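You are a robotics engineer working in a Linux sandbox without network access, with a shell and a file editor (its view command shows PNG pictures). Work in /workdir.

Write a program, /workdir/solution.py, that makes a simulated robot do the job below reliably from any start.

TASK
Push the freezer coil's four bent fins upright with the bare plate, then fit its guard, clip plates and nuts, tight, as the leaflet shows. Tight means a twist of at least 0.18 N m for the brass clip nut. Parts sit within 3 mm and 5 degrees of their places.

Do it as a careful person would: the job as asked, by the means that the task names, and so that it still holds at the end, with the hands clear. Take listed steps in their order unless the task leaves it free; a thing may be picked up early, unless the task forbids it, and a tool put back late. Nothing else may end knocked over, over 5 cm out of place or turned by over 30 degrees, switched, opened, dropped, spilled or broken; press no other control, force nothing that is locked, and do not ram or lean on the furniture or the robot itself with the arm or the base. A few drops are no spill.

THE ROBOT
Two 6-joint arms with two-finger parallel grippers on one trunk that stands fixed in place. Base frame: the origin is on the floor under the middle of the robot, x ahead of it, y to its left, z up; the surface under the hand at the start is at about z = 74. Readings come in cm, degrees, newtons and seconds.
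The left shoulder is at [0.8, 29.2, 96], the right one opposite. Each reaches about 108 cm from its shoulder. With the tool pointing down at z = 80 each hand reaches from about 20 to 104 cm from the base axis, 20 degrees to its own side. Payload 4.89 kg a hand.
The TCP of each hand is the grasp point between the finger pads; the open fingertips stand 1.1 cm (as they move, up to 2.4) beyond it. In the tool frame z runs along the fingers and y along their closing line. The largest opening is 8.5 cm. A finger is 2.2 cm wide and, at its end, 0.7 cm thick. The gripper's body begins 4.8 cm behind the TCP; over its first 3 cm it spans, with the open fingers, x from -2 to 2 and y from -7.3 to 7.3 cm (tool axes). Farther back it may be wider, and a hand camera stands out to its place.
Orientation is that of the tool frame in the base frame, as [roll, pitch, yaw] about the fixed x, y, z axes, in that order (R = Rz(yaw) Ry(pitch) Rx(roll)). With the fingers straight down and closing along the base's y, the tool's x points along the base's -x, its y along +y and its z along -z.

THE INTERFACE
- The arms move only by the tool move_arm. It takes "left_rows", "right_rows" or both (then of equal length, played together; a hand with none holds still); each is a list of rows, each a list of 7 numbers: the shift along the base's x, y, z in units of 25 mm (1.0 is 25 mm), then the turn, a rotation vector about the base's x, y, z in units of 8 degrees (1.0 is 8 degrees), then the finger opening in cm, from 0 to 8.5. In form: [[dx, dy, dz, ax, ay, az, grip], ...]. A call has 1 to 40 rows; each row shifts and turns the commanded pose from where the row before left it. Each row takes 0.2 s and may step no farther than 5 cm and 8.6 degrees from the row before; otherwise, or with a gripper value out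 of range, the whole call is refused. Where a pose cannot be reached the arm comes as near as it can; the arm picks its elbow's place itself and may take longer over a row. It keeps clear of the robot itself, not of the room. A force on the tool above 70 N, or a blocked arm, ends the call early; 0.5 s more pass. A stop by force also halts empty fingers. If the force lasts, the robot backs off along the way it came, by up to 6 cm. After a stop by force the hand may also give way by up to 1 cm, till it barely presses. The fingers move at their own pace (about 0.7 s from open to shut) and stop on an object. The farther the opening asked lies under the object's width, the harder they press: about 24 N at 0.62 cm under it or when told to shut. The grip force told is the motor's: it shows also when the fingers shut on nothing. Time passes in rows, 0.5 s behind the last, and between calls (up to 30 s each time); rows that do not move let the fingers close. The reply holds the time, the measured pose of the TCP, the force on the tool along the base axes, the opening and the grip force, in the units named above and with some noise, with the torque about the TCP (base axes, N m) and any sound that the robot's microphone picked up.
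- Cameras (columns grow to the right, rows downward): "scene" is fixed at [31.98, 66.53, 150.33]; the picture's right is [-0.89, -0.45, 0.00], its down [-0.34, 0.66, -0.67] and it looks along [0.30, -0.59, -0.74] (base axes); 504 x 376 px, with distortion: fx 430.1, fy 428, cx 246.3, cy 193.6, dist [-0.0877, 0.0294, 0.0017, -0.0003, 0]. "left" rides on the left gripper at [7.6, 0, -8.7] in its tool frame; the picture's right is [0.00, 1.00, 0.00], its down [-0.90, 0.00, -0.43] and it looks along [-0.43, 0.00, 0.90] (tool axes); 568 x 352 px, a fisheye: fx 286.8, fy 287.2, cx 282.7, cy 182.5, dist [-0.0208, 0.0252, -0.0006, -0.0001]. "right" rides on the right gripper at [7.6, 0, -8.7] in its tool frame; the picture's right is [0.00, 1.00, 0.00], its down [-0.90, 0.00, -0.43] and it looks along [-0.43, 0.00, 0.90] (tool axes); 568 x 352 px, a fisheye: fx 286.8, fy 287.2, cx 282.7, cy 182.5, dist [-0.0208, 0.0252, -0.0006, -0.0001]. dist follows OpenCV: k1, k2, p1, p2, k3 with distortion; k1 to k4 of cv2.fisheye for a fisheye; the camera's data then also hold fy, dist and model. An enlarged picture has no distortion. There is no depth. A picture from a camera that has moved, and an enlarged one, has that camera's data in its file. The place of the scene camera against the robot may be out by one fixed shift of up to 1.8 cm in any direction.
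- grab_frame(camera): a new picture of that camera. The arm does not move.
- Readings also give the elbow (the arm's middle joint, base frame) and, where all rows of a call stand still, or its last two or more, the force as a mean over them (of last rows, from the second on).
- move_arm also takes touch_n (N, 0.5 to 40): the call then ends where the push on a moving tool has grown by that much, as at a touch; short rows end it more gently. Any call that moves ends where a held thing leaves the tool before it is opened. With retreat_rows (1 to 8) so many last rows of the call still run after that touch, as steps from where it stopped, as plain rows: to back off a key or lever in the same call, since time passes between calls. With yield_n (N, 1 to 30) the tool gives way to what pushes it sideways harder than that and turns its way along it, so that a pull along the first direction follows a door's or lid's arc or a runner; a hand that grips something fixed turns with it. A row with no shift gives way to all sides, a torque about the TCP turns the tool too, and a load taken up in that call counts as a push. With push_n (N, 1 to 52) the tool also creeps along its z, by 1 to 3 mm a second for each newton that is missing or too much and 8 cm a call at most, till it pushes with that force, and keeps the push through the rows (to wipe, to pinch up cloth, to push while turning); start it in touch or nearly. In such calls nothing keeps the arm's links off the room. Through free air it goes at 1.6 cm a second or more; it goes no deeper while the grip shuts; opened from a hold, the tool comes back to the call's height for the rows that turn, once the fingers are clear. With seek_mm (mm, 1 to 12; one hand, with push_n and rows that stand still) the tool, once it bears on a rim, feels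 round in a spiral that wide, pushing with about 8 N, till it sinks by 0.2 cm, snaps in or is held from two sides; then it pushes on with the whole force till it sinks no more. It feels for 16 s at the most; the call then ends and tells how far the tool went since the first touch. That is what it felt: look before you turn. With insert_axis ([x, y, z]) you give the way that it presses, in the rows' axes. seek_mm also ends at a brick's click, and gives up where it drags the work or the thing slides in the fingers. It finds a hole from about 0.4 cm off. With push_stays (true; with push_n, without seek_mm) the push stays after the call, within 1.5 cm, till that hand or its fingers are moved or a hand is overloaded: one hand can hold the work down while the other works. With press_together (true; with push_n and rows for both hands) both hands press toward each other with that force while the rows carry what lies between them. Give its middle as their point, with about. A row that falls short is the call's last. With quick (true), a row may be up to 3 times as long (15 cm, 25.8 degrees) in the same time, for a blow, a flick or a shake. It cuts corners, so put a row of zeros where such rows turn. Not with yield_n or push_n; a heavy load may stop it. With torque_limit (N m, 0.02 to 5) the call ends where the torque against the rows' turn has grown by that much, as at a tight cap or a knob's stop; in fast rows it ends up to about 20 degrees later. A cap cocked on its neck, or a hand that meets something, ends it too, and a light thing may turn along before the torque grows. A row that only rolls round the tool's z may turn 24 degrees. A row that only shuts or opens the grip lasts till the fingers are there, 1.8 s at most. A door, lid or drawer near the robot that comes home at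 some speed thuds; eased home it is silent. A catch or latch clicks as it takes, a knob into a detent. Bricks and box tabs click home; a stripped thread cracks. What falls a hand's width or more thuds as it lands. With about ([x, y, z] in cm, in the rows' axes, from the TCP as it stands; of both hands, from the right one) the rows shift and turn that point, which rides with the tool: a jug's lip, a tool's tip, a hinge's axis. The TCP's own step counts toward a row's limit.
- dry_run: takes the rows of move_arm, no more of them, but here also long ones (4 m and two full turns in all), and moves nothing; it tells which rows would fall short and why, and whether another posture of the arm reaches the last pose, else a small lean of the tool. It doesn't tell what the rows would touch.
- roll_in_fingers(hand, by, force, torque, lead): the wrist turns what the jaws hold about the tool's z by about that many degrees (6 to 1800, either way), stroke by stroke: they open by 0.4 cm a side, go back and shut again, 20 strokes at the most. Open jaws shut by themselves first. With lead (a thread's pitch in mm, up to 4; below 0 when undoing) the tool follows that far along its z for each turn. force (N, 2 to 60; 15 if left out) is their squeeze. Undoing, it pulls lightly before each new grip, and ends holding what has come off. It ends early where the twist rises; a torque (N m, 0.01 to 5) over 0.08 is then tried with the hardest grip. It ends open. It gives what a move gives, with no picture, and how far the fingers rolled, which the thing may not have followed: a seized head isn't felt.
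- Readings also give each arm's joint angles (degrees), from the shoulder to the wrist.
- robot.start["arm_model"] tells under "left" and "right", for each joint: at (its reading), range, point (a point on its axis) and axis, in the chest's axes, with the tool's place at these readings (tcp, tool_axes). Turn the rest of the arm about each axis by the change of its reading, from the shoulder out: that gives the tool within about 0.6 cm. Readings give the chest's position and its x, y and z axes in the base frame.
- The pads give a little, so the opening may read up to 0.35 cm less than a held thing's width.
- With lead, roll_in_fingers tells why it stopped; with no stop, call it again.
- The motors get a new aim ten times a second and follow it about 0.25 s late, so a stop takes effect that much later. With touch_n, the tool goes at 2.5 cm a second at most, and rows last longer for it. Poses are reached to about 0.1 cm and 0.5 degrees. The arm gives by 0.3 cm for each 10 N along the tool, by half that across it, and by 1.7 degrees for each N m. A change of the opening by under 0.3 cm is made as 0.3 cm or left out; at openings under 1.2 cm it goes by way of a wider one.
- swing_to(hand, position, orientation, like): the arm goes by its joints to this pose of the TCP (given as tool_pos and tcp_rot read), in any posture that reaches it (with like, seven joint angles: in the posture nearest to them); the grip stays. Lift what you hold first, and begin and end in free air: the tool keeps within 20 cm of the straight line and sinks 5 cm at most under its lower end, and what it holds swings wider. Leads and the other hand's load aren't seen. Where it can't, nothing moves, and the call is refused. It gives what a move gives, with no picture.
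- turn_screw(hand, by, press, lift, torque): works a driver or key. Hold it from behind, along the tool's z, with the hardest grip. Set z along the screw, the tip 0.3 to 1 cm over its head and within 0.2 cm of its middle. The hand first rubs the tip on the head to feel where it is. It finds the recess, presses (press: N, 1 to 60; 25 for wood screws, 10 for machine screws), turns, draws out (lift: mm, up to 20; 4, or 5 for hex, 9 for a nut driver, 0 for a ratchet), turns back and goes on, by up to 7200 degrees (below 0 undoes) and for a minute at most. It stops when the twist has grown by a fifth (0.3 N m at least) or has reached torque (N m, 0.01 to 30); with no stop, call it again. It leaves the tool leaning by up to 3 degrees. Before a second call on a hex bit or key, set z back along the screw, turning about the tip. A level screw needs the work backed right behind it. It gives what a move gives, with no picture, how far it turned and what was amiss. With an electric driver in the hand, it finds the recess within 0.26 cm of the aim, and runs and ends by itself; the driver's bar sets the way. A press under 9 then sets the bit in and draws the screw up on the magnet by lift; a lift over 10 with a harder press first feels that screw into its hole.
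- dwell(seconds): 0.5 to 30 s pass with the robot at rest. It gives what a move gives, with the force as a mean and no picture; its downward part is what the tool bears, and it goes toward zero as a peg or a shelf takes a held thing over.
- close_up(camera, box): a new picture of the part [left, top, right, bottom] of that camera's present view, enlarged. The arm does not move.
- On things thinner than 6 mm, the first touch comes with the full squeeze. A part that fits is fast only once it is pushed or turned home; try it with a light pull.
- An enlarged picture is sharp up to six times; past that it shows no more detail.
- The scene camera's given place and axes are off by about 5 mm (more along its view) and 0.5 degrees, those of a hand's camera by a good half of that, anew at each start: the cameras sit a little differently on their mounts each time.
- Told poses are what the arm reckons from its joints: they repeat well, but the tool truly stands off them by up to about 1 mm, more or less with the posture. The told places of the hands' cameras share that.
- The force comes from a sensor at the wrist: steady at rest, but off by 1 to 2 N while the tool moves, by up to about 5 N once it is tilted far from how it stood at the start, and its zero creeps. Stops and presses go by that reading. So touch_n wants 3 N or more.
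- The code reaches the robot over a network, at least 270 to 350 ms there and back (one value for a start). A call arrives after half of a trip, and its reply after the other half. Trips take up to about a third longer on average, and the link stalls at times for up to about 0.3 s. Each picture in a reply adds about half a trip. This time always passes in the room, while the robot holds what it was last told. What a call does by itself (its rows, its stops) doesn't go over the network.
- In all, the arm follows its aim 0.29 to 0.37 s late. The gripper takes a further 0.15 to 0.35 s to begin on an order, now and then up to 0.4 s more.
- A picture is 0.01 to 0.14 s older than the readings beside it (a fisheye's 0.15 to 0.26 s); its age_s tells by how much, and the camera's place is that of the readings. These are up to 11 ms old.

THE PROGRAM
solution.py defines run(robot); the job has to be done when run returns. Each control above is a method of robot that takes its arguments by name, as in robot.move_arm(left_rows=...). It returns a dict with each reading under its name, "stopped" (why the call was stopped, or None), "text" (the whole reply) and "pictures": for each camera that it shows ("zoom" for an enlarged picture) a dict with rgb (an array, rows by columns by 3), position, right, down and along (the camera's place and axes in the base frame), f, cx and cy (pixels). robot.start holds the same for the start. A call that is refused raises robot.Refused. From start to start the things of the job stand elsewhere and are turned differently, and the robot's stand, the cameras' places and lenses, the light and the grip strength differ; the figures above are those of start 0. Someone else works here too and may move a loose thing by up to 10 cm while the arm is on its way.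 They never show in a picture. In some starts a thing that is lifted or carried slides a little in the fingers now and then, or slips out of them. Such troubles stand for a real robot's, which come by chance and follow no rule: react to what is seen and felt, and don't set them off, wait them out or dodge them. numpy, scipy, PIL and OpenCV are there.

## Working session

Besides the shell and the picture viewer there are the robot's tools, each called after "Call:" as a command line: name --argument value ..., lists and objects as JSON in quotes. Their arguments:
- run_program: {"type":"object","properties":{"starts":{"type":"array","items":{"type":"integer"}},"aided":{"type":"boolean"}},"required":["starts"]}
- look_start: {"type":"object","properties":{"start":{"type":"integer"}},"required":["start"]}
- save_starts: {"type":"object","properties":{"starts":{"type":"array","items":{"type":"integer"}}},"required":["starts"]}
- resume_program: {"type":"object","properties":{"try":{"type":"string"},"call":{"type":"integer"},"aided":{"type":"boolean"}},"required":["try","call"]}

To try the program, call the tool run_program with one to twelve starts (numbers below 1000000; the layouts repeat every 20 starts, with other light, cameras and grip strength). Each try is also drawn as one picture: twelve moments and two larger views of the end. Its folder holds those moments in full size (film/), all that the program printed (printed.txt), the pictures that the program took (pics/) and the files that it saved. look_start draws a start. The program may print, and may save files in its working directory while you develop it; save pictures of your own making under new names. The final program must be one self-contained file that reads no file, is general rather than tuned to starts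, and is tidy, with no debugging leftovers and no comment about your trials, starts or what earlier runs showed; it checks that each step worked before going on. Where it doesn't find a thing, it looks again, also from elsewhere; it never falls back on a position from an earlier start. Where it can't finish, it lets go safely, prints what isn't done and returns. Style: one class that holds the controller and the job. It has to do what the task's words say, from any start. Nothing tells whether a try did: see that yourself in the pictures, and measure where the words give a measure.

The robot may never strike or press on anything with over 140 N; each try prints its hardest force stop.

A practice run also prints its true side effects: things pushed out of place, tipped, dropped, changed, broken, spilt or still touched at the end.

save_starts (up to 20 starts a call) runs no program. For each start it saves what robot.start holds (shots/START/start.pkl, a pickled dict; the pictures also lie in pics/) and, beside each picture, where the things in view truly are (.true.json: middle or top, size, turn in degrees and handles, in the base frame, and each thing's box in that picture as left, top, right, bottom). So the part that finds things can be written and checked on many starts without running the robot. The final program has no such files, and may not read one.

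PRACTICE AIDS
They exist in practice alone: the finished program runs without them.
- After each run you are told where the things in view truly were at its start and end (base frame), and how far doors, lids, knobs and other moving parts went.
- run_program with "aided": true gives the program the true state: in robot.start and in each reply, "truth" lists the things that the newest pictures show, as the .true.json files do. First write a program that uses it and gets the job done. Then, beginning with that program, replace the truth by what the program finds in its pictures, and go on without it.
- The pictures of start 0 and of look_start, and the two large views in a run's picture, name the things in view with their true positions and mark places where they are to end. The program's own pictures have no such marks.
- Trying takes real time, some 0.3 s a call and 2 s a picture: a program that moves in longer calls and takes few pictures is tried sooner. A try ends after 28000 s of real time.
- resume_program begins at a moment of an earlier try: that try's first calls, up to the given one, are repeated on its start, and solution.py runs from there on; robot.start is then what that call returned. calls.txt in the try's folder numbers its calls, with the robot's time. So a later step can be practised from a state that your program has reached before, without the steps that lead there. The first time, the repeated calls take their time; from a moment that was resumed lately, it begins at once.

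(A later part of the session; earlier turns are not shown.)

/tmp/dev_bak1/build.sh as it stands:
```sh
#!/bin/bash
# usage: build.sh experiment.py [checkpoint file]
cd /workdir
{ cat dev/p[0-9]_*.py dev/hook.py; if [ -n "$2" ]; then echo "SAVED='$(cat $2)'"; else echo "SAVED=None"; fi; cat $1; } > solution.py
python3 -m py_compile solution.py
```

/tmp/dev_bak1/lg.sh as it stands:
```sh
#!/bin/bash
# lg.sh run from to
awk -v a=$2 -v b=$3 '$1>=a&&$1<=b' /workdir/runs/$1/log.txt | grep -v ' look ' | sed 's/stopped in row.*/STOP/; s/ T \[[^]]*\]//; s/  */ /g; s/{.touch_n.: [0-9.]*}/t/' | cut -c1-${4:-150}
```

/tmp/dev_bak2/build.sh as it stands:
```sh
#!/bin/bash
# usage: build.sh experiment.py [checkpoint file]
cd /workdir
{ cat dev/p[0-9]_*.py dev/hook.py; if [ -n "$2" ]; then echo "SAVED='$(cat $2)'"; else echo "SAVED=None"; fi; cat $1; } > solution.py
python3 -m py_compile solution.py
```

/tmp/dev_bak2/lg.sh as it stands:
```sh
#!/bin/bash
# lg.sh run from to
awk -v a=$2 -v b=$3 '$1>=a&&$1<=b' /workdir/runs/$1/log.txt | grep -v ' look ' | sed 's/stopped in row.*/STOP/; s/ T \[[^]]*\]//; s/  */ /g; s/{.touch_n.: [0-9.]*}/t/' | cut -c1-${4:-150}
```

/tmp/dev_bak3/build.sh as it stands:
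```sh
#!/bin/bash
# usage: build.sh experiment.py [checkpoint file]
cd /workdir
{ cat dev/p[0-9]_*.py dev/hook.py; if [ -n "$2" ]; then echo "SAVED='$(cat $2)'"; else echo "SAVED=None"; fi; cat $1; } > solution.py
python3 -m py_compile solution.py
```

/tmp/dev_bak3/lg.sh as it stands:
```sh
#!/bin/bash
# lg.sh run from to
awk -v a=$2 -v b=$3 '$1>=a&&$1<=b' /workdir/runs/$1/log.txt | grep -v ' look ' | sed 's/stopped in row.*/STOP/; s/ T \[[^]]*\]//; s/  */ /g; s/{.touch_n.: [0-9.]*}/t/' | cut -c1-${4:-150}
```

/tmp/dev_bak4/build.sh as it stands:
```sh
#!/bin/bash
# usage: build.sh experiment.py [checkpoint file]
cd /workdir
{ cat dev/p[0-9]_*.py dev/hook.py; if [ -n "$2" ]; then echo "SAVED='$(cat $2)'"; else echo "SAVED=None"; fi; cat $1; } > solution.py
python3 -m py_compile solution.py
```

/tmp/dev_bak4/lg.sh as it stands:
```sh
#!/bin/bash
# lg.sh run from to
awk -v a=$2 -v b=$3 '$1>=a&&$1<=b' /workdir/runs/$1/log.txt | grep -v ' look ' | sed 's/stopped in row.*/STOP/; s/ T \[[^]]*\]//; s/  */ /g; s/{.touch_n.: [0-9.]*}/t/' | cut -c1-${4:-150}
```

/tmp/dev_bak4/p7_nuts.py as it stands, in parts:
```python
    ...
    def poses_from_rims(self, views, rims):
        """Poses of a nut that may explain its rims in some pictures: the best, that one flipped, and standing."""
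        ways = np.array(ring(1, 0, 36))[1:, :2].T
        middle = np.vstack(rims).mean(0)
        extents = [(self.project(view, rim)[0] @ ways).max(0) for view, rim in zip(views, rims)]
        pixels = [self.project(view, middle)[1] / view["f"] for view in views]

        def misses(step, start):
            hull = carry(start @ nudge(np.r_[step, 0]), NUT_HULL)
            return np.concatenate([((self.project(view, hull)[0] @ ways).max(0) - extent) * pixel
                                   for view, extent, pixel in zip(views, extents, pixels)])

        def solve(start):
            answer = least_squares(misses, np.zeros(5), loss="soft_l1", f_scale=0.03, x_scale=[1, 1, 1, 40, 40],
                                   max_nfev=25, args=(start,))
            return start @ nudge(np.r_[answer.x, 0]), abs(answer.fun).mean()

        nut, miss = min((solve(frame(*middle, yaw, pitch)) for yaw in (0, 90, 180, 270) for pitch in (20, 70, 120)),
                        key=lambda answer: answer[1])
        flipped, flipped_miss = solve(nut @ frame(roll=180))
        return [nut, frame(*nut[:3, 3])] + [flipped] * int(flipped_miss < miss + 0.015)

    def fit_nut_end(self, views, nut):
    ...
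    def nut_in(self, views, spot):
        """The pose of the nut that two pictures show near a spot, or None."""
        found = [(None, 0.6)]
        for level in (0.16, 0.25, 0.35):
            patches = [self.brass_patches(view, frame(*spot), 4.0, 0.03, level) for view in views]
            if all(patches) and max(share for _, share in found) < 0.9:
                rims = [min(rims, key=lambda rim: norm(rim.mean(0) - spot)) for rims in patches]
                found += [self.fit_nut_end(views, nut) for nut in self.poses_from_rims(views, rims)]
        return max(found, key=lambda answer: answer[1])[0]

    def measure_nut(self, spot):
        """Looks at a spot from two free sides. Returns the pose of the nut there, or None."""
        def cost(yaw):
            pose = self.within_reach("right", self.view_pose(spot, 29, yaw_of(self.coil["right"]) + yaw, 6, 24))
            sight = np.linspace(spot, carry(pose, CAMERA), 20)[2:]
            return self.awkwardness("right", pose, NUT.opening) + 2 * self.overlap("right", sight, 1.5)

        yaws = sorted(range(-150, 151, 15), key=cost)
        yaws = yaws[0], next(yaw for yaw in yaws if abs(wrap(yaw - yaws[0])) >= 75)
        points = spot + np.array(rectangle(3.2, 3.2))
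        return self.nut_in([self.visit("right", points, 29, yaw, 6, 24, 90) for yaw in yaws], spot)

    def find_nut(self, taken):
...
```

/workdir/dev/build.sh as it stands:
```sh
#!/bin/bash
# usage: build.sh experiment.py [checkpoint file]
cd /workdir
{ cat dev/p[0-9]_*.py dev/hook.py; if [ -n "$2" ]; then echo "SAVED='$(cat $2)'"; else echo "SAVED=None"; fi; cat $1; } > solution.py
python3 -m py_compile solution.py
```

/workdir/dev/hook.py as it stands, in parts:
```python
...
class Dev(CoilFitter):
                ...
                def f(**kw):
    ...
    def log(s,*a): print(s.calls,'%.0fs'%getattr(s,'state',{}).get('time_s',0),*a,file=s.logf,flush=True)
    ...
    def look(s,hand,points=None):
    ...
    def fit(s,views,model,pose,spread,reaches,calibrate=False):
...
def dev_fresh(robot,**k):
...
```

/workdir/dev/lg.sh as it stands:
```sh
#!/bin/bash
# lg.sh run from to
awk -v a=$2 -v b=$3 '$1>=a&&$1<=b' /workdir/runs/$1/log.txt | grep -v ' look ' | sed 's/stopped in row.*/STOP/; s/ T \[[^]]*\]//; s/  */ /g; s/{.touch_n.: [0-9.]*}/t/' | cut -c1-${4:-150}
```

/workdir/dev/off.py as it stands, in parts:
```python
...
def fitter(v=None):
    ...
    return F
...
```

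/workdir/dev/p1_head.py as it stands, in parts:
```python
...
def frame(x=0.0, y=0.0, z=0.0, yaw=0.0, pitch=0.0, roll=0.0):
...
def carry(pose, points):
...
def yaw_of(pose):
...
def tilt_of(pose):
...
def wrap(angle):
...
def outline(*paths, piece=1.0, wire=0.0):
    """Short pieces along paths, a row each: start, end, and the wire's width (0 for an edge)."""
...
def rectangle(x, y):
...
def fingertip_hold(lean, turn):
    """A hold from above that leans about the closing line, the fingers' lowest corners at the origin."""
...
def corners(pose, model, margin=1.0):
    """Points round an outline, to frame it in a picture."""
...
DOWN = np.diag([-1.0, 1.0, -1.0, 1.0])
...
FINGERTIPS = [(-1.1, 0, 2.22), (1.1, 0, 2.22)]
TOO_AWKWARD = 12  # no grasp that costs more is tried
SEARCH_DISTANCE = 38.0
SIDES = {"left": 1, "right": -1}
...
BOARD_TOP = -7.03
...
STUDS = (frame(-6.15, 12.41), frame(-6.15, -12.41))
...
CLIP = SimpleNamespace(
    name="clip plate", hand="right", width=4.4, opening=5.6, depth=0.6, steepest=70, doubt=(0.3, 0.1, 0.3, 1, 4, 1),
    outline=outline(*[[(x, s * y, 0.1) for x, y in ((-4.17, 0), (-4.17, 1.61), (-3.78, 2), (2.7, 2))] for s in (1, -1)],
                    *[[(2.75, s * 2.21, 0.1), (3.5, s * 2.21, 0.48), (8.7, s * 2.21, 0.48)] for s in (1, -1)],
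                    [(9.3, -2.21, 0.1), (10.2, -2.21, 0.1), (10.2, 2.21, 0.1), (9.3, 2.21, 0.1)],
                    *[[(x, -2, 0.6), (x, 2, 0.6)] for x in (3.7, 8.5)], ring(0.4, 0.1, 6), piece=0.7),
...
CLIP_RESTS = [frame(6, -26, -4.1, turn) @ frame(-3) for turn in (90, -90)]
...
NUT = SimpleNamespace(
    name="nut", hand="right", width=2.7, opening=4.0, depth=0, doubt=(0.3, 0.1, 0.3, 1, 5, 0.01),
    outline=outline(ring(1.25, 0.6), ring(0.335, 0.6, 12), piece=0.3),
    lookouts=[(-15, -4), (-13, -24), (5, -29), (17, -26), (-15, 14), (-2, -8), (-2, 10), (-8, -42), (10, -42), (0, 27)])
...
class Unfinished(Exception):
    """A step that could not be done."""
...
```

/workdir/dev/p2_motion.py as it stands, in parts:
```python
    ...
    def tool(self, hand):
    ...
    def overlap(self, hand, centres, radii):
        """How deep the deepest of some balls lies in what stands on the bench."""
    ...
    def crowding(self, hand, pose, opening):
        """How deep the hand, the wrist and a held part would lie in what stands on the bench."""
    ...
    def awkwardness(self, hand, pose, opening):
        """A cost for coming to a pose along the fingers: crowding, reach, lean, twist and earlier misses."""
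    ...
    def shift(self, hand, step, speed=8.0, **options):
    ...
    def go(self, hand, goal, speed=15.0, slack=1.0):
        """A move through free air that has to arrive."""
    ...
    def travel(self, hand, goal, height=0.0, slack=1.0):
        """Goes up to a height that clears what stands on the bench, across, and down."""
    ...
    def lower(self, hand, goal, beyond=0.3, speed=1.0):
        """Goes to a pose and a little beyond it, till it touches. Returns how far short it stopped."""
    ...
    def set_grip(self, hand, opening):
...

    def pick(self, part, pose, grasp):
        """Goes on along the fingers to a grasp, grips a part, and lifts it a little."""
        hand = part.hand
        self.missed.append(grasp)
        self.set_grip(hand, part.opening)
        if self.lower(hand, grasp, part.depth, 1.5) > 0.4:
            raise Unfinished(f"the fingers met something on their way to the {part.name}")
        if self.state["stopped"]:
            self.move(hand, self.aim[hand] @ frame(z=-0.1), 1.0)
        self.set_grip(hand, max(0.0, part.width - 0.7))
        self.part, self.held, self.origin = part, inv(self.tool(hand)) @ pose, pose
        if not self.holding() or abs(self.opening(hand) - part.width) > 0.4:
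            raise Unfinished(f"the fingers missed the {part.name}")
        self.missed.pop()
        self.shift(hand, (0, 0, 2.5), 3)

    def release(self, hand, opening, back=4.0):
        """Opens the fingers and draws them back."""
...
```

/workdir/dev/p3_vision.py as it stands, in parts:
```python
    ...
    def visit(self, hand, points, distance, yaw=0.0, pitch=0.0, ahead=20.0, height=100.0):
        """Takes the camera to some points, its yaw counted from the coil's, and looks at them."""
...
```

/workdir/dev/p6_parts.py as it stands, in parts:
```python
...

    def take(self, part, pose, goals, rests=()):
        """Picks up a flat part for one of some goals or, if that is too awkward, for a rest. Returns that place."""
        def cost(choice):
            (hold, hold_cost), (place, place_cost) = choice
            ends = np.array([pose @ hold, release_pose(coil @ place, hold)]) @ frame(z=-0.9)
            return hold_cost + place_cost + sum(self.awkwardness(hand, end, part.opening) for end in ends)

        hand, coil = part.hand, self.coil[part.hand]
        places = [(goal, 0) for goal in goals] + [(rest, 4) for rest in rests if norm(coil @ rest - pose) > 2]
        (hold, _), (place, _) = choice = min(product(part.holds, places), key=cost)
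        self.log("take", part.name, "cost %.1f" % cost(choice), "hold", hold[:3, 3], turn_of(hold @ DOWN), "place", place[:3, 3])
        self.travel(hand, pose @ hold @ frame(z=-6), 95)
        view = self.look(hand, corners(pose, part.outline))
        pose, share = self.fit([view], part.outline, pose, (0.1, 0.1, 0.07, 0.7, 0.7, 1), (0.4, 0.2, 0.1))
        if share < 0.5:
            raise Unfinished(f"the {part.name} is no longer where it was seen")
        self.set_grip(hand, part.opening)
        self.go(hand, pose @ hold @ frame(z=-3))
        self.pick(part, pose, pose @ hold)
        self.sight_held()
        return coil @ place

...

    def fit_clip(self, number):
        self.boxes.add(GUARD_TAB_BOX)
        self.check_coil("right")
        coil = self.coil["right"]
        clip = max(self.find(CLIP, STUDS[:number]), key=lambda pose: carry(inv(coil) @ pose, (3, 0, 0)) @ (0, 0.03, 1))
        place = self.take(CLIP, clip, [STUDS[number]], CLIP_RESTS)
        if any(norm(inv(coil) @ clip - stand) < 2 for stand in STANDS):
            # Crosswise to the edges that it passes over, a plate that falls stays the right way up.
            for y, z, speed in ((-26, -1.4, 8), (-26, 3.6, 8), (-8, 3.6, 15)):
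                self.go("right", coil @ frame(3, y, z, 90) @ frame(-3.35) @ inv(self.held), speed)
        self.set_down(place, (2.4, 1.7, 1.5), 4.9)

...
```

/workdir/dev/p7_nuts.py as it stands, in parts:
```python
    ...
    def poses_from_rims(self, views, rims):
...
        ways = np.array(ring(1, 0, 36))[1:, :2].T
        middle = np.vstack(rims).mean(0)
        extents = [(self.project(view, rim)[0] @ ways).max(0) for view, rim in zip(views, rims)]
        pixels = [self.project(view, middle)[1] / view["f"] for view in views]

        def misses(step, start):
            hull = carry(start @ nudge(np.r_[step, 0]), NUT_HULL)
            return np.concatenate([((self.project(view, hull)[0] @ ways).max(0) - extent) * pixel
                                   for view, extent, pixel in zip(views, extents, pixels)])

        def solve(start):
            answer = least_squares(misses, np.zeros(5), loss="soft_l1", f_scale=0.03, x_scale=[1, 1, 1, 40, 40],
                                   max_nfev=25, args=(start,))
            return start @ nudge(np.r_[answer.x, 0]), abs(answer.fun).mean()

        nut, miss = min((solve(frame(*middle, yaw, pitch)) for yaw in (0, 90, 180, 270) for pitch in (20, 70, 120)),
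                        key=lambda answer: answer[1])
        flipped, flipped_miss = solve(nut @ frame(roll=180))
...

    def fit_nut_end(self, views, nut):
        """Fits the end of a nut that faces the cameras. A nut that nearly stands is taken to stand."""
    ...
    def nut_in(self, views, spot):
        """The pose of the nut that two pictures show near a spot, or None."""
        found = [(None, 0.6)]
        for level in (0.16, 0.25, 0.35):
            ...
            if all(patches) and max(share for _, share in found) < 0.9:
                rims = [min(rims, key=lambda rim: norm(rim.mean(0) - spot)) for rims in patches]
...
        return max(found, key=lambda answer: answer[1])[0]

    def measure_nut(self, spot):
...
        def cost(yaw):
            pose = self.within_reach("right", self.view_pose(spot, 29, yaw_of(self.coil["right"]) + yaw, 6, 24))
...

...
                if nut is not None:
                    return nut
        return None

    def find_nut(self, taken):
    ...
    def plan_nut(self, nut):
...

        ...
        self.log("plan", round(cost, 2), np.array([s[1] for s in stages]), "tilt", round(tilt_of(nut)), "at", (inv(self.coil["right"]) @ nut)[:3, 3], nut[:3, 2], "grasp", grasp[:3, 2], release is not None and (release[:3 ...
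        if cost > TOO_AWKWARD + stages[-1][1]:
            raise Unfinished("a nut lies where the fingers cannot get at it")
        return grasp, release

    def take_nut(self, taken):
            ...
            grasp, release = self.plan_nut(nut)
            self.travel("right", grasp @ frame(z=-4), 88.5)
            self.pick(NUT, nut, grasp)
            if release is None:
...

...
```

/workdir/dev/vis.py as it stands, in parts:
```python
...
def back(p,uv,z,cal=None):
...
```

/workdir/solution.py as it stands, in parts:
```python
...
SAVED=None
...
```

```bash
cd /workdir; python3 - <<'E'
def rep(p,a,b):
    s=open(p).read(); assert s.count(a)==1,(p,a); open(p,'w').write(s.replace(a,b))
p='dev/p7_nuts.py'
rep(p,'''        """Poses of a nut that may explain its rims in some pictures: the best, that one flipped, and standing."""
''','''        """Poses of a nut that may explain its rims in some pictures, with a credit where the rims leave no doubt."""
''')
rep(p,'''        return [nut, frame(*nut[:3, 3])] + [flipped] * int(flipped_miss < miss + 0.015)
''','''        if flipped_miss < miss + 0.015:
            return [(nut, 0), (flipped, 0), (frame(*nut[:3, 3]), 0)]
        return [(nut, 0.2 * (miss < 0.085)), (frame(*nut[:3, 3]), 0)]
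''')
rep(p,'''                found += [self.fit_nut_end(views, nut) for nut in self.poses_from_rims(views, rims)]
''','''                for guess, credit in self.poses_from_rims(views, rims):
                    nut, share = self.fit_nut_end(views, guess)
                    found.append((nut, share + credit))
''')
rep(p,'''        """Looks at a spot from two free sides. Returns the pose of the nut there, or None."""
''','''        """Looks at a spot from its free sides till two pictures show a nut there. Returns its pose, or None."""
''')
rep(p,'''        yaws = sorted(range(-150, 151, 15), key=cost)
        yaws = yaws[0], next(yaw for yaw in yaws if abs(wrap(yaw - yaws[0])) >= 75)
        points = spot + np.array(rectangle(3.2, 3.2))
        return self.nut_in([self.visit("right", points, 29, yaw, 6, 24, 90) for yaw in yaws], spot)
''','''        yaws, views = sorted(range(-150, 151, 15), key=cost), []
        while yaws and (len(views) < 2 or cost(yaws[0]) < 3):
            views.append(self.visit("right", spot + np.array(rectangle(3.2, 3.2)), 29, yaws[0], 6, 24, 90))
            yaws = [yaw for yaw in yaws if abs(wrap(yaw - yaws[0])) >= 75]
            for earlier in views[:-1]:
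                nut = self.nut_in([earlier, views[-1]], spot)
                if nut is not None:
                    return nut
        return None
''')
E
cat > /tmp/t7.py <<'E'
exec(open('/workdir/dev/off.py').read())
import base64,sys
F=fitter(); d=pickle.loads(base64.b64decode(open('runs/025_start107/ck_6.txt').read())); F.__dict__.update(d)
c=frame(62.4,-2.9,81.9,-6); F.coil['right']=c
def best(P): return min(hc+F.awkwardness('right',c@P@h@frame(z=-0.9),5.6) for h,hc in CLIP.holds)
t=time.time()
for y in (-25,-25.5,-26,-27): print(y,[(x,round(float(best(frame(x,y,BOARD_TOP))),1)) for x in range(-12,11,2)])
print(-17.8,[(x,round(float(best(frame(x,-17.8,BOARD_TOP))),1)) for x in range(-18,11,2)])
print(time.time()-t)
E
timeout 300 python3 /tmp/t7.py; grep -h "s take clip" runs/02[25]*/log.txt | awk '{print $7}' | sort -n | uniq -c | tr '\n' ' '
```

```text
-25 [(-12, 1.3), (-10, 0.8), (-8, 11.3), (-6, 12.3), (-4, 12.3), (-2, 12.3), (0, 12.3), (2, 12.3), (4, 3.2), (6, 2.9), (8, 2.6), (10, 5.8)]
-25.5 [(-12, 1.3), (-10, 0.8), (-8, 10.1), (-6, 10.1), (-4, 10.1), (-2, 10.1), (0, 10.1), (2, 10.1), (4, 3.2), (6, 2.9), (8, 2.6), (10, 3.8)]
-26 [(-12, 1.3), (-10, 0.8), (-8, 8.8), (-6, 8.8), (-4, 8.8), (-2, 8.8), (0, 8.8), (2, 8.8), (4, 3.2), (6, 2.9), (8, 2.6), (10, 3.8)]
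-27 [(-12, 4.2), (-10, 3.7), (-8, 11.3), (-6, 12.3), (-4, 12.3), (-2, 12.3), (0, 12.3), (2, 12.3), (4, 3.2), (6, 2.9), (8, 2.6), (10, 3.8)]
-17.8 [(-18, 0.9), (-16, 3.9), (-14, 20.4), (-12, 29.4), (-10, 29.4), (-8, 29.4), (-6, 29.4), (-4, 29.4), (-2, 29.4), (0, 29.4), (2, 29.4), (4, 18.5), (6, 18.0), (8, 16.6), (10, 22.8)]
2.1690056324005127
     17 0.9       1 1.3 
```

```bash
cd /workdir; python3 - <<'E'
def rep(p,a,b):
    s=open(p).read(); assert s.count(a)==1,(p,a); open(p,'w').write(s.replace(a,b))
p='dev/p6_parts.py'
rep(p,'''    def take(self, part, pose, goals, rests=()):
''','''    def grasp_cost(self, part, pose):
        return min(cost + self.awkwardness(part.hand, pose @ hold @ frame(z=-0.9), part.opening)
                   for hold, cost in part.holds)

    def drag(self, part, pose):
        """Drags a flat part into the open, with the shut fingertips on its back."""
        def cost(step):
            way = [frame(*share * step) @ frame(z=0.9) for share in (0.25, 0.5, 0.75, 1)]
            blocked = max(self.overlap(hand, carry(shift @ pose, part.outline[:, :3]), 0)
                          + self.crowding(hand, shift @ press, 0) for shift in way)
            return 10 * blocked + norm(step) / 3 + self.grasp_cost(part, frame(*0.85 * step) @ pose)

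        hand, middle = part.hand, carry(pose, part.plain).mean(0)
        press = min((frame(*middle, yaw_of(self.coil[hand]) + yaw) @ fingertip_hold(lean, 0)
                     for yaw in (0, 90, -90) for lean in (0, -15, 15)),
                    key=lambda tool: self.awkwardness(hand, frame(z=0.9) @ tool, 0))
        step = min((self.coil[hand][:3, :2] @ step for step in product(range(-18, 19, 2), (-3, -1, 0, 1, 3))), key=cost)
        self.log("DRAG", step, cost(step), press[:3, 2], yaw_of(press))
        self.set_grip(hand, 0.0)
        self.travel(hand, press @ frame(z=-4), 95)
        if self.lower(hand, press, 0.6, 1.5) < 1:
            self.shift(hand, step, 2.5, push_n=5)
        self.release(hand, 0.0, 6)

    def take(self, part, pose, goals, rests=()):
''')
rep(p,'''        hand, coil = part.hand, self.coil[part.hand]
        places =''','''        hand, coil = part.hand, self.coil[part.hand]
        if part.plain and self.grasp_cost(part, pose) > 6:
            self.drag(part, pose)
            raise Unfinished(f"the {part.name} had to be dragged out of a gap")
        places =''')
E
cat > /tmp/e.py <<'E'

def run(robot): dev_fresh(robot, skip=(3,4,5), last=6)
E
dev/build.sh /tmp/e.py
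```

```text
(no output)
```

Call:
resume_program --try "027_start209" --call 320

```text
start 209: the program ran to its end; ended at 1130 s after 132 calls; force stops 1, the hardest at 134 N; side effects: none; picture: runs/029_start209/film.png
truly, at the start (base frame, cm): wire guard middle [61.0, 30.6, 76.2], turned 88.0 degrees; padded clip plate middle [63.1, -24.6, 78.0], turned -6.0 degrees; padded clip plate middle [62.1, -33.6, 78.0], turned -6.0 degrees; brass clip nut middle [45.5, -3.8, 75.7], turned 101.0 degrees; brass clip nut middle [48.6, 1.4, 75.7], turned 7.0 degrees; standing bare plate middle [47.8, -31.7, 82.1], turned 84.0 degrees; fourth bent freezer fin middle [65.4, -8.6, 80.7], turned to 22.0 degrees (shut 0.0, open 33.0); third bent freezer fin middle [59.0, -4.3, 80.7], turned to 22.0 degrees (shut 0.0, open 33.0); freezer coil middle [62.4, -2.9, 78.9], turned -96.0 degrees; second bent freezer fin middle [66.8, -2.1, 80.7], turned to 22.0 degrees (shut 0.0, open 33.0); first bent freezer fin middle [58.5, 2.2, 80.7], turned to 22.0 degrees (shut 0.0, open 33.0); green kit board middle [60.0, -2.7, 76.2], turned -96.0 degrees; short return bend middle [81.1, 49.0, 76.7], turned -96.0 degrees; freezer coil leaflet middle [90.4, 2.4, 87.3], turned -106.0 degrees; short return bend middle [86.6, 48.5, 76.7], turned -96.0 degrees
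truly, at the end (base frame, cm): wire guard middle [62.5, -2.9, 83.2], turned -96.0 degrees; padded clip plate middle [58.0, -14.9, 82.2], turned -6.0 degrees; padded clip plate middle [60.7, 9.8, 82.2], turned -6.0 degrees; brass clip nut middle [45.6, -3.8, 75.7], turned 101.0 degrees; brass clip nut middle [48.6, 1.4, 75.7], turned 7.0 degrees; standing bare plate middle [47.8, -31.7, 82.1], turned 84.0 degrees; folded work shirt middle [56.6, -60.1, 76.9], turned -95.0 degrees; folded work shirt middle [58.4, -59.7, 74.9], turned -98.0 degrees
truly, parts that move: fourth bent freezer fin turns from 0 (shut) to 33 (open) degrees: 22 at the start, 0.1 to 22 on the way, 0.1 at the end; third bent freezer fin turns from 0 (shut) to 33 (open) degrees: 22 at the start, 0 to 22 on the way, -0 at the end; second bent freezer fin turns from 0 (shut) to 33 (open) degrees: 22 at the start, -0.8 to 22 on the way, -0.8 at the end; first bent freezer fin turns from 0 (shut) to 33 (open) degrees: 22 at the start, -1.2 to 22 on the way, -1.2 at the end
Mishap: the clip plate had to be dragged out of a gap.
Mishap: the clip plate had to be dragged out of a gap.
STOP
132 1130.1
```

```bash
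cd /workdir; grep "DRAG\|MISHAP\|s take\|CHECK\|push_n\|s locate" runs/029_start209/log.txt | cut -c1-220
```

```text
32 888s CHECKPOINT 1
54 933s CHECKPOINT 2
65 961s locate clip plate [(0.79, [4.0, -24.9, -6.6], 0), (0.76, [4.0, -24.9, -6.6], 1), (0.33, [5.2, -20.2, 8.7], 10), (0.31, [13.3, -6.4, -1.7], 34), (0.28, [4.5, -27.3, -1.1], 17)]
65 961s DRAG [ 3.98 -0.44  0.  ] 6.353339616464722 [ 0.  0. -1.] -6.299372730109483
70 981s    . move r {'push_n': 5} [ 64.83 -28.24  77.54] [-180.    -0.1  173.8] F [-1.5, 0.5, 4.9] T [0.09, 0.12, 0.02] op 0.0 28.0 stopped in row 7 (right hand): the force on the tool passed its limit at 134 N (the read
71 986s MISHAP the clip plate had to be dragged out of a gap
86 1020s locate clip plate [(0.87, [6.0, -25.1, -6.6], 0), (0.84, [6.0, -25.1, -6.6], 1), (0.35, [5.0, -34.2, -6.3], 25), (0.32, [5.0, -34.1, -7.7], 8), (0.31, [4.8, -18.0, -4.5], 9)]
86 1020s DRAG [ 1.99 -0.22  0.  ] 4.9566563922484255 [ 0.  0. -1.] -6.307881064892765
90 1036s    . move r {'push_n': 5} [ 66.58 -28.7   77.5 ] [180.    0.1 173.8] F [-3.7, -0.3, 4.6] T [0.08, -0.06, 0.0] op 0.0 27.8  ['stops so far: 1, the hardest at 134 N']
91 1041s MISHAP the clip plate had to be dragged out of a gap
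106 1075s locate clip plate [(0.84, [7.8, -25.2, -6.6], 4), (0.83, [7.8, -25.2, -6.6], 4), (0.33, [4.9, -34.1, -7.0], 2), (0.32, [1.2, -25.3, -6.4], 6), (0.29, [10.2, -28.5, -6.5], 13)]
106 1075s take clip plate cost 4.1 hold [7.   0.   2.25] [0. 0. 0.] place [ -6.15 -12.41   0.  ]
129 1121s CHECKPOINT 6
```

```bash
cd /workdir; awk '$1>=66&&$1<=72 || $1>=87&&$1<=91' runs/029_start209/log.txt | sed 's/  */ /g' | cut -c1-520; dev/lg.sh 029_start209 106 116 170; grep LOCATE runs/029_start209/log.txt
```

```text
66 961s . move r [ 55.23 -28.34 105.98] [179.9 12.2 173.7] F [-0.3, -1.0, 0.8] T [0.16, -0.02, 0.01] op 0.0 30.6 
67 972s . move r [ 62.66 -28. 105.91] [179.9 0. 173.8] F [0.0, -0.7, -0.1] T [0.08, -0.03, 0.0] op 0.0 29.9 
68 974s . move r [ 62.69 -27.99 81.34] [179.9 0.1 173.7] F [0.0, -0.8, -0.1] T [0.12, -0.02, 0.0] op 0.0 30.4 
69 977s . move r {'touch_n': 3.5} [ 62.7 -27.98 77.5 ] [179.9 0.1 173.7] F [0.7, -0.6, 0.4] T [0.13, 0.07, 0.0] op 0.0 28.2 stopped in row 16 (right hand): the force on the tool changed by as much as was asked; the commanded pose now lies on the row's line, as far along as the tool got ["stopped in row 16 (right hand): the force on the tool changed by as much as was asked; the commanded pose now lies on the row's line, as far along as the tool got"]
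70 981s . move r {'push_n': 5} [ 64.83 -28.24 77.54] [-180. -0.1 173.8] F [-1.5, 0.5, 4.9] T [0.09, 0.12, 0.02] op 0.0 28.0 stopped in row 7 (right hand): the force on the tool passed its limit at 134 N (the readings are from after the stop); the commanded pose is now the measured one ['stops so far: 1, the hardest at 134 N', 'stopped in row 7 (right hand): the force on the tool passed its limit at 134 N (the readings are from after the stop); the commanded pose is now the measured one']
71 984s . move r [ 64.8 -28.25 83.56] [179.9 0.1 173.7] F [0.3, -0.7, -0.5] T [0.1, 0.05, -0.02] op 0.0 30.9 ['stops so far: 1, the hardest at 134 N']
71 986s MISHAP the clip plate had to be dragged out of a gap
72 986s . move r [ 64.81 -28.19 90.57] [179.9 0.1 173.7] F [0.4, -0.3, -1.0] T [0.05, 0.05, 0.0] op 0.0 30.6 ['stops so far: 1, the hardest at 134 N']
87 1020s . move r [ 64.6 -28.5 105.89] [180. 0.1 173.8] F [0.2, -0.6, -0.4] T [0.1, 0.03, -0.01] op 0.0 30.7 ['stops so far: 1, the hardest at 134 N']
88 1029s . move r [ 64.6 -28.5 81.24] [180. 0.1 173.8] F [0.3, 0.1, -0.3] T [-0.01, 0.04, -0.01] op 0.0 30.4 ['stops so far: 1, the hardest at 134 N']
89 1033s . move r {'touch_n': 3.5} [ 64.66 -28.48 77.5 ] [180. 0.1 173.8] F [0.2, -0.2, 0.8] T [0.08, 0.09, 0.0] op 0.0 28.3 stopped in row 15 (right hand): the force on the tool changed by as much as was asked; the commanded pose now lies on the row's line, as far along as the tool got ['stops so far: 1, the hardest at 134 N', "stopped in row 15 (right hand): the force on the tool changed by as much as was asked; the commanded pose now lies on the row's line, as far along as the tool got"]
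90 1036s . move r {'push_n': 5} [ 66.58 -28.7 77.5 ] [180. 0.1 173.8] F [-3.7, -0.3, 4.6] T [0.08, -0.06, 0.0] op 0.0 27.8 ['stops so far: 1, the hardest at 134 N']
91 1039s . move r [ 66.59 -28.72 83.4 ] [180. 0.1 173.8] F [0.7, -1.0, -0.8] T [0.15, 0.1, -0.02] op 0.0 30.6 ['stops so far: 1, the hardest at 134 N']
91 1041s MISHAP the clip plate had to be dragged out of a gap
106 1075s locate clip plate [(0.84, [7.8, -25.2, -6.6], 4), (0.83, [7.8, -25.2, -6.6], 4), (0.33, [4.9, -34.1, -7.0], 2), (0.32, [1.2, -25.3, -6.4], 6), (0.29, [10.2, -28
106 1075s LOCATE clip plate [28, 29, 30] [66.62, -28.69, 78.7] 1 3s
106 1075s take clip plate cost 4.1 hold [7. 0. 2.25] [0. 0. 0.] place [ -6.15 -12.41 0. ]
107 1075s . move r [ 71.97 -29.49 105.88] [179.1 -4. 173.8] F [0.5, -0.2, -1.1] op 0.0 30.6 ['stops so far: 1, the hardest at 134 N']
108 1081s . move r [ 72.02 -29.49 82.68] [179.1 -4. 173.8] F [0.4, -0.1, -0.2] op 0.0 30.4 ['stops so far: 1, the hardest at 134 N']
109 1084s fit CLIP [31] share 0.91 at [ 64.38 -28.45 74.97] yaw -6.36 step [-0.06 0.04 -0.02] [-0.37 0.14 -0.05] 
110 1084s . move r [ 72.01 -29.49 82.7 ] [179.1 -4. 173.8] F [0.5, -0.1, -0.3] op 5.59 0.1 ['stops so far: 1, the hardest at 134 N']
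111 1087s . move r [ 71.73 -29.3 79.7 ] [179.7 -4.3 173.8] F [0.6, -0.6, -0.6] op 5.59 0.2 ['stops so far: 1, the hardest at 134 N']
112 1089s . move r t [ 71.55 -29.26 76.81] [179.8 -4.3 173.7] F [0.4, 0.2, 0.6] op 5.59 0.1 STOP
113 1092s . move r [ 71.54 -29.29 76.92] [179.7 -4.3 173.8] F [0.9, -0.2, -0.6] op 5.59 0.1 ['stops so far: 1, the hardest at 134 N']
114 1094s . move r [ 71.56 -29.34 77.06] [179.4 -4.4 173.7] F [-0.2, -0.3, 1.7] op 4.28 22.1 ['stops so far: 1, the hardest at 134 N']
115 1096s . move r [ 71.58 -29.32 79.37] [179.3 -4.4 173.8] F [0.6, -1.0, -1.6] op 4.28 22.0 ['stops so far: 1, the hardest at 134 N']
116 1099s fit CLIP [32] share 0.82 at [ 64.39 -28.45 77.29] yaw -6.53 step [-0.01 -0.01 0.01] [-0.05 0.37 -0.27] 
65 961s LOCATE clip plate [18, 19, 20] [62.62, -29.11, 78.7] 1 4s
86 1020s LOCATE clip plate [23, 24, 25] [64.8, -28.25, 78.7] 1 3s
106 1075s LOCATE clip plate [28, 29, 30] [66.62, -28.69, 78.7] 1 3s
```

```bash
cd /workdir; grep "s take " runs/*/log.txt | grep -o "^runs/[^/]*\|take .* cost [0-9.]*" | paste - - | awk '$NF>2' | sort | uniq -c | tail -20
python3 - <<'E'
def rep(p,a,b):
    s=open(p).read(); assert s.count(a)==1,(p,a); open(p,'w').write(s.replace(a,b))
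p='dev/p6_parts.py'; s=open(p).read()
a=s.index("    def grasp_cost"); b=s.index("    def take(")
open(p,'w').write(s[:a]+s[b:])
rep(p,'''        if part.plain and self.grasp_cost(part, pose) > 6:
            self.drag(part, pose)
            raise Unfinished(f"the {part.name} had to be dragged out of a gap")
''','')
rep(p,'''    def fit_clip(self, number):
''','''    def clip_cost(self, clip):
        return min(cost + self.awkwardness("right", clip @ hold @ frame(z=-0.9), CLIP.opening)
                   for hold, cost in CLIP.holds)

    def push_clip(self, clip):
        """Pushes a clip plate lengthwise out of a gap, with the shut fingertips against its bridge."""
        def start(length, turn):
            return clip @ frame(6 - 4.4 * np.sign(length), 0, 2.6, turn) @ DOWN

        def cost(choice):
            length, turn = choice
            way = [frame(*share * length * ahead) @ frame(z=0.9) for share in np.linspace(0, 1, 5)]
            blocked = max(self.overlap("right", carry(shift @ clip, CLIP.outline[:, :3]), 0)
                          + self.awkwardness("right", shift @ start(length, turn), 0) / 10 for shift in way)
            return 10 * blocked + abs(length) / 3 + self.clip_cost(clip @ frame(length - 1.5 * np.sign(length)))

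        ahead = clip[:3, 0] * (1, 1, 0)
        length, turn = min(product(range(-21, 22, 2), (90, -90)), key=cost)
        self.log("PUSH", length, turn, cost((length, turn)))
        self.set_grip("right", 0.0)
        self.approach("right", start(length, turn), 4, 0)
        if self.lower("right", start(length, turn), 0.5) < 0.4:
            self.shift("right", (0, 0, 0.15), 1)
            self.shift("right", length * ahead, 2, touch_n=3.5)
        self.release("right", 0.0, 6)

    def fit_clip(self, number):
''')
rep(p,'''        place = self.take(CLIP, clip, [STUDS[number]], CLIP_RESTS)
''','''        if tilt_of(clip) < 10 and self.clip_cost(clip) > 6:
            return self.push_clip(clip)
        place = self.take(CLIP, clip, [STUDS[number]], CLIP_RESTS)
''')
rep(p,'''        self.travel(hand, pose @ hold @ frame(z=-6), 95)
''','''        self.approach(hand, pose @ hold, 6, part.opening)
''')
rep('dev/p2_motion.py','''    def pick(self, part, pose, grasp):
''','''    def approach(self, hand, grasp, back, opening, height=95.0):
        """Goes to some way short of a grasp, unless the hand has no room there."""
        if self.crowding(hand, grasp @ frame(z=-1), opening) > 1.2:
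            raise Unfinished("a part lies where the fingers cannot get at it")
        self.travel(hand, grasp @ frame(z=-back), height)

    def pick(self, part, pose, grasp):
''')
rep('dev/p7_nuts.py','''        if cost > TOO_AWKWARD + stages[-1][1]:
            raise Unfinished("a nut lies where the fingers cannot get at it")
''','')
rep('dev/p7_nuts.py','''            self.travel("right", grasp @ frame(z=-4), 88.5)
''','''            self.approach("right", grasp, 4, NUT.opening, 88.5)
''')
rep('dev/p1_head.py',"TOO_AWKWARD = 12  # no grasp that costs more is tried\n","")
E
sed -i "s/extra=\[l for l in r\['text'\].split('\\\\n') if not l.startswith(('time_s'/extra=[l for l in r['text'].split('\\\\n') if not l.startswith(('stop','time_s'/" dev/hook.py; grep -c "'stop','time_s'" dev/hook.py
dev/build.sh /tmp/e.py
```

```text
      1 runs/020_start87	take bare plate cost 6.6
      1 runs/020_start87	take bare plate cost 7.0
      1 runs/020_start87	take bare plate cost 8.2
      1 runs/022_start101	take bare plate cost 17.2
      1 runs/022_start101	take bare plate cost 18.6
      1 runs/022_start101	take bare plate cost 20.3
      1 runs/022_start101	take bare plate cost 21.5
      2 runs/022_start102	take bare plate cost 4.1
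      2 runs/022_start102	take bare plate cost 5.6
      1 runs/022_start102	take bare plate cost 6.6
      2 runs/022_start102	take bare plate cost 7.1
      1 runs/022_start102	take bare plate cost 7.9
      2 runs/022_start104	take bare plate cost 14.5
      3 runs/022_start104	take bare plate cost 14.6
      3 runs/022_start104	take bare plate cost 14.7
      8 runs/023_start102	take bare plate cost 3.1
      1 runs/023_start102	take bare plate cost 3.9
      1 runs/024_start104	take bare plate cost 4.1
      2 runs/024_start104	take bare plate cost 5.5
      1 runs/029_start209	take clip plate cost 4.1
1
```

Call:
resume_program --try "027_start209" --call 320

```text
start 209: the program ran to its end; ended at 1358 s after 207 calls; force stops 0; side effects: none; picture: runs/030_start209/film.png
truly, at the start (base frame, cm): wire guard middle [61.0, 30.6, 76.2], turned 88.0 degrees; padded clip plate middle [63.1, -24.6, 78.0], turned -6.0 degrees; padded clip plate middle [62.1, -33.6, 78.0], turned -6.0 degrees; brass clip nut middle [45.5, -3.8, 75.7], turned 101.0 degrees; brass clip nut middle [48.6, 1.4, 75.7], turned 7.0 degrees; standing bare plate middle [47.8, -31.7, 82.1], turned 84.0 degrees; fourth bent freezer fin middle [65.4, -8.6, 80.7], turned to 22.0 degrees (shut 0.0, open 33.0); third bent freezer fin middle [59.0, -4.3, 80.7], turned to 22.0 degrees (shut 0.0, open 33.0); freezer coil middle [62.4, -2.9, 78.9], turned -96.0 degrees; second bent freezer fin middle [66.8, -2.1, 80.7], turned to 22.0 degrees (shut 0.0, open 33.0); first bent freezer fin middle [58.5, 2.2, 80.7], turned to 22.0 degrees (shut 0.0, open 33.0); green kit board middle [60.0, -2.7, 76.2], turned -96.0 degrees; short return bend middle [81.1, 49.0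, 76.7], turned -96.0 degrees; freezer coil leaflet middle [90.4, 2.4, 87.3], turned -106.0 degrees; short return bend middle [86.6, 48.5, 76.7], turned -96.0 degrees
truly, at the end (base frame, cm): wire guard middle [62.5, -2.9, 83.2], turned -96.0 degrees; padded clip plate middle [58.0, -15.0, 82.2], turned -6.0 degrees; padded clip plate middle [60.7, 9.8, 82.2], turned -6.0 degrees; brass clip nut middle [45.5, -3.8, 75.7], turned 101.0 degrees; brass clip nut middle [48.6, 1.4, 75.7], turned 7.0 degrees; standing bare plate middle [47.8, -31.7, 82.1], turned 84.0 degrees; folded work shirt middle [56.6, -60.1, 76.9], turned -95.0 degrees; folded work shirt middle [58.4, -59.7, 74.9], turned -98.0 degrees
truly, parts that move: fourth bent freezer fin turns from 0 (shut) to 33 (open) degrees: 22 at the start, 0.1 to 22 on the way, 0.1 at the end; third bent freezer fin turns from 0 (shut) to 33 (open) degrees: 22 at the start, -0 to 22 on the way, -0 at the end; second bent freezer fin turns from 0 (shut) to 33 (open) degrees: 22 at the start, -0.8 to 22 on the way, -0.8 at the end; first bent freezer fin turns from 0 (shut) to 33 (open) degrees: 22 at the start, -1.2 to 22 on the way, -1.2 at the end
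STOP
207 1358.3
```

```bash
cd /workdir; grep "PUSH\|MISHAP\|s take\|CHECK\|s locate" runs/030_start209/log.txt | cut -c1-150; dev/lg.sh 030_start209 68 73 150
```

```text
32 888s CHECKPOINT 1
54 933s CHECKPOINT 2
65 960s locate clip plate [(0.81, [4.0, -24.9, -6.6], 0), (0.8, [4.0, -24.9, -6.6], 1), (0.76, [4.0, -24.9, -6.6], 1), (0.3, [4.9, -34.2, -6.3], 24), 
65 960s PUSH 7 90 7.060632912276912
86 1021s locate clip plate [(0.82, [4.8, -24.9, -6.6], 0), (0.77, [4.8, -24.9, -6.6], 2), (0.28, [13.6, -6.1, -2.0], 34), (0.24, [13.0, -8.5, -2.5], 5
86 1021s PUSH 5 90 6.631792043502794
105 1078s locate clip plate [(0.8, [5.6, -25.0, -6.6], 0), (0.79, [5.6, -25.0, -6.7], 1), (0.49, [5.8, -25.0, -6.2], 12), (0.33, [13.2, -10.4, -2.9], 
105 1078s PUSH 3 90 6.272840569018278
124 1135s locate clip plate [(0.85, [6.0, -25.0, -6.6], 0), (0.84, [6.0, -25.0, -6.6], 0), (0.6, [6.1, -25.1, -6.3], 9), (0.35, [4.9, -34.2, -6.4], 25
124 1135s PUSH -1 90 5.64611995963764
143 1191s locate clip plate [(0.93, [6.1, -26.4, -6.6], 0), (0.32, [5.0, -34.1, -7.5], 4), (0.31, [10.1, -29.1, -7.5], 10), (0.3, [6.6, -34.1, -7.8], 
143 1191s PUSH 3 -90 6.495653048630632
163 1248s locate clip plate [(0.9, [6.6, -26.3, -6.6], 2), (0.37, [17.8, -9.4, -1.4], 62), (0.36, [4.9, -34.0, -6.1], 23), (0.34, [5.0, -34.1, -7.4], 
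163 1248s PUSH -1 -90 6.097958815536089
182 1304s locate clip plate [(0.95, [6.4, -25.7, -6.6], 3), (0.94, [6.4, -25.7, -6.6], 3), (0.35, [10.3, -22.4, -6.7], 11), (0.34, [10.3, -22.4, -6.7]
182 1304s take clip plate cost 4.1 hold [8.44 0.   2.46] [  0. -15.   0.] place [ -6.15 -12.41   0.  ]
205 1351s CHECKPOINT 6
68 973s . move r [ 62.3 -28.03 81.39] [-179.7 0.1 -99.4] F [0.4, -0.5, 0.0] op 0.0 30.6 
69 976s . move r t [ 62.31 -28.03 77.32] [-179.7 0.1 -99.4] F [0.3, -0.5, 0.5] op 0.0 28.0 STOP
70 982s . move r [ 62.3 -28.02 77.44] [-179.6 0.1 -99.4] F [0.2, -0.3, -0.2] op 0.0 30.4 
71 983s . move r t [ 63.86 -28.29 77.47] [-179.7 0.1 -99.4] F [0.7, -0.4, -0.5] op 0.0 30.2 STOP
72 985s . move r [ 63.87 -28.24 83.45] [-179.6 0.1 -99.4] F [0.5, -0.3, -0.8] op 0.0 30.3 
73 988s . move r [ 63.84 -28.25 94.18] [-179.6 0.1 -99.4] F [-0.2, -0.9, -0.9] op 0.0 30.5 
```

```bash
cd /workdir; cat > /tmp/e2.py <<'E'

def run(robot):
    s=Dev(robot,SAVED); s.aim={h:s.tool(h) for h in SIDES}; s.grip['right']=0.0
    c=s.coil['right']; ahead=frame(yaw=-9.4)[:3,0]
    s.shift('right',(0,0,0.12),1)
    for i in range(7):
        r=s.shift('right',1.0*ahead,1.5,touch_n=8)
        print(i,(inv(c)@s.tool('right'))[:3,3],s.state['right_contact_force'],(r or '')[:40])
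    s.look('right'); s.shift('right',(0,0,8)); s.look('right')
E
dev/build.sh /tmp/e2.py runs/030_start209/ck_2.txt; sed -n 388,392p runs/030_start209/calls.txt
```

```text
388 976.4 s move_arm
389 981.7 s move_arm
390 983.3 s move_arm
391 985.4 s move_arm
392 988.0 s move_arm
```

Call:
resume_program --try "030_start209" --call 390

```text
start 209: the program ran to its end; ended at 1002 s after 11 calls; force stops 0; side effects: none; picture: runs/031_start209/film.png
truly, at the start (base frame, cm): wire guard middle [61.0, 30.6, 76.2], turned 88.0 degrees; padded clip plate middle [63.1, -24.6, 78.0], turned -6.0 degrees; padded clip plate middle [62.1, -33.6, 78.0], turned -6.0 degrees; brass clip nut middle [45.5, -3.8, 75.7], turned 101.0 degrees; brass clip nut middle [48.6, 1.4, 75.7], turned 7.0 degrees; standing bare plate middle [47.8, -31.7, 82.1], turned 84.0 degrees; fourth bent freezer fin middle [65.4, -8.6, 80.7], turned to 22.0 degrees (shut 0.0, open 33.0); third bent freezer fin middle [59.0, -4.3, 80.7], turned to 22.0 degrees (shut 0.0, open 33.0); freezer coil middle [62.4, -2.9, 78.9], turned -96.0 degrees; second bent freezer fin middle [66.8, -2.1, 80.7], turned to 22.0 degrees (shut 0.0, open 33.0); first bent freezer fin middle [58.5, 2.2, 80.7], turned to 22.0 degrees (shut 0.0, open 33.0); green kit board middle [60.0, -2.7, 76.2], turned -96.0 degrees; short return bend middle [81.1, 49.0, 76.7], turned -96.0 degrees; freezer coil leaflet middle [90.4, 2.4, 87.3], turned -106.0 degrees; short return bend middle [86.6, 48.5, 76.7], turned -96.0 degrees
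truly, at the end (base frame, cm): wire guard middle [62.5, -2.9, 83.2], turned -96.0 degrees; padded clip plate middle [63.8, -28.2, 75.2], turned -9.0 degrees; padded clip plate middle [60.7, 9.8, 82.2], turned -6.0 degrees; brass clip nut middle [45.6, -3.8, 75.7], turned 101.0 degrees; brass clip nut middle [48.6, 1.4, 75.7], turned 7.0 degrees; standing bare plate middle [47.8, -31.7, 82.1], turned 84.0 degrees; fourth bent freezer fin middle [65.4, -8.3, 80.7], turned to 0.1 degrees (shut 0.0, open 33.0); third bent freezer fin middle [59.0, -4.6, 80.7], turned to -0.0 degrees (shut 0.0, open 33.0); green kit board middle [60.0, -2.7, 76.2], turned -96.0 degrees; second bent freezer fin middle [66.8, -2.4, 80.7], turned to -0.8 degrees (shut 0.0, open 33.0); freezer coil middle [62.4, -2.9, 78.9], turned -96.0 degrees; first bent freezer fin middle [58.6, 2.5, 80.7], turned to -1.2 degrees (shut 0.0, open 33.0); folded work shirt middle [58.4, -59.7, 74.9], turned -98.0 degrees; folded work shirt middle [56.6, -60.1, 76.9], turned -95.0 degrees; freezer coil leaflet middle [90.4, 2.4, 87.3], turned -106.0 degrees; blue work shirt middle [101.2, -48.5, 77.5], its own corners (two of the hem, then the upper outer ends) [[105.7, -35.0, 74.2], [102.2, -57.0, 74.1], [107.5, -50.0, 74.2], [101.3, -39.7, 77.9]], the middle of its top edge [106.4, -45.6, 76.6], 15% lying open
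truly, parts that move: fourth bent freezer fin turns from 0 (shut) to 33 (open) degrees: 22 at the start, 0.1 to 22 on the way, 0.1 at the end; third bent freezer fin turns from 0 (shut) to 33 (open) degrees: 22 at the start, -0 to 22 on the way, -0 at the end; second bent freezer fin turns from 0 (shut) to 33 (open) degrees: 22 at the start, -0.8 to 22 on the way, -0.8 at the end; first bent freezer fin turns from 0 (shut) to 33 (open) degrees: 22 at the start, -1.2 to 22 on the way, -1.2 at the end
0 [  3.55 -24.97  -4.16] [-0.4, -0.5, -0.4] 
1 [  4.2  -24.99  -3.96] [0.6, -0.6, 0.0] stopped in row 5 (right hand): the force
2 [  4.78 -24.99  -3.93] [1.8, -0.4, 2.2] stopped in row 4 (right hand): the force
3 [  4.97 -25.04  -3.93] [0.8, -1.0, 1.7] stopped in row 3 (right hand): the force
4 [  5.09 -25.05  -3.92] [-0.1, -0.3, 0.0] stopped in row 3 (right hand): the force
5 [  6.07 -25.09  -3.92] [-2.1, -0.3, 3.0] 
6 [  7.08 -25.15  -3.9 ] [-1.7, -0.2, 2.7]
```

```bash
cd /workdir; cat > /tmp/e2.py <<'E'

def run(robot):
    s=Dev(robot,SAVED); s.aim={h:s.tool(h) for h in SIDES}; s.grip['right']=0.0
    c=s.coil['right']; clip=s.tool('right')@inv(frame(1.6,0,2.6,90)@DOWN); clip=frame(*clip[:2,3],74.9,yaw_of(clip))
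    def see():
        nonlocal clip
        s.shift('right',(0,0,8)); s.go('right',clip@frame(9,0,12)@DOWN)
        v=s.look('right',corners(clip,CLIP.outline,5))
        clip,sh=max((s.fit([v],CLIP.outline,clip@frame(x),(.5,.5,.01,.01,.01,3),(.5,.25,.1)) for x in np.arange(-4,4.1,.5)),key=lambda r:r[1])
        print('clip',(inv(c)@clip)[:3,3],round(sh,2))
    see()
    for name,x,turn,d in (('x fwd',1.4,0,1),('x back',10.7,0,-1),('y fwd',1.8,90,1),('end fwd',-5.5,0,1)):
        P=clip@frame(x,0,2.6,turn)@DOWN
        s.go('right',frame(z=8)@P); s.go('right',frame(z=1.5)@P,5); sh=s.lower('right',P,0.5)
        if x>0: s.shift('right',(0,0,0.08),1)
        F=[]
        for i in range(10):
            s.shift('right',0.25*d*clip[:3,0],1.2); f=s.state['right_contact_force']; F.append((round(f[0]),round(f[2])))
            if norm(f)>20: break
        print(name,round(sh,2),F); see()
E
dev/build.sh /tmp/e2.py runs/030_start209/ck_2.txt
```

```text
(no output)
```

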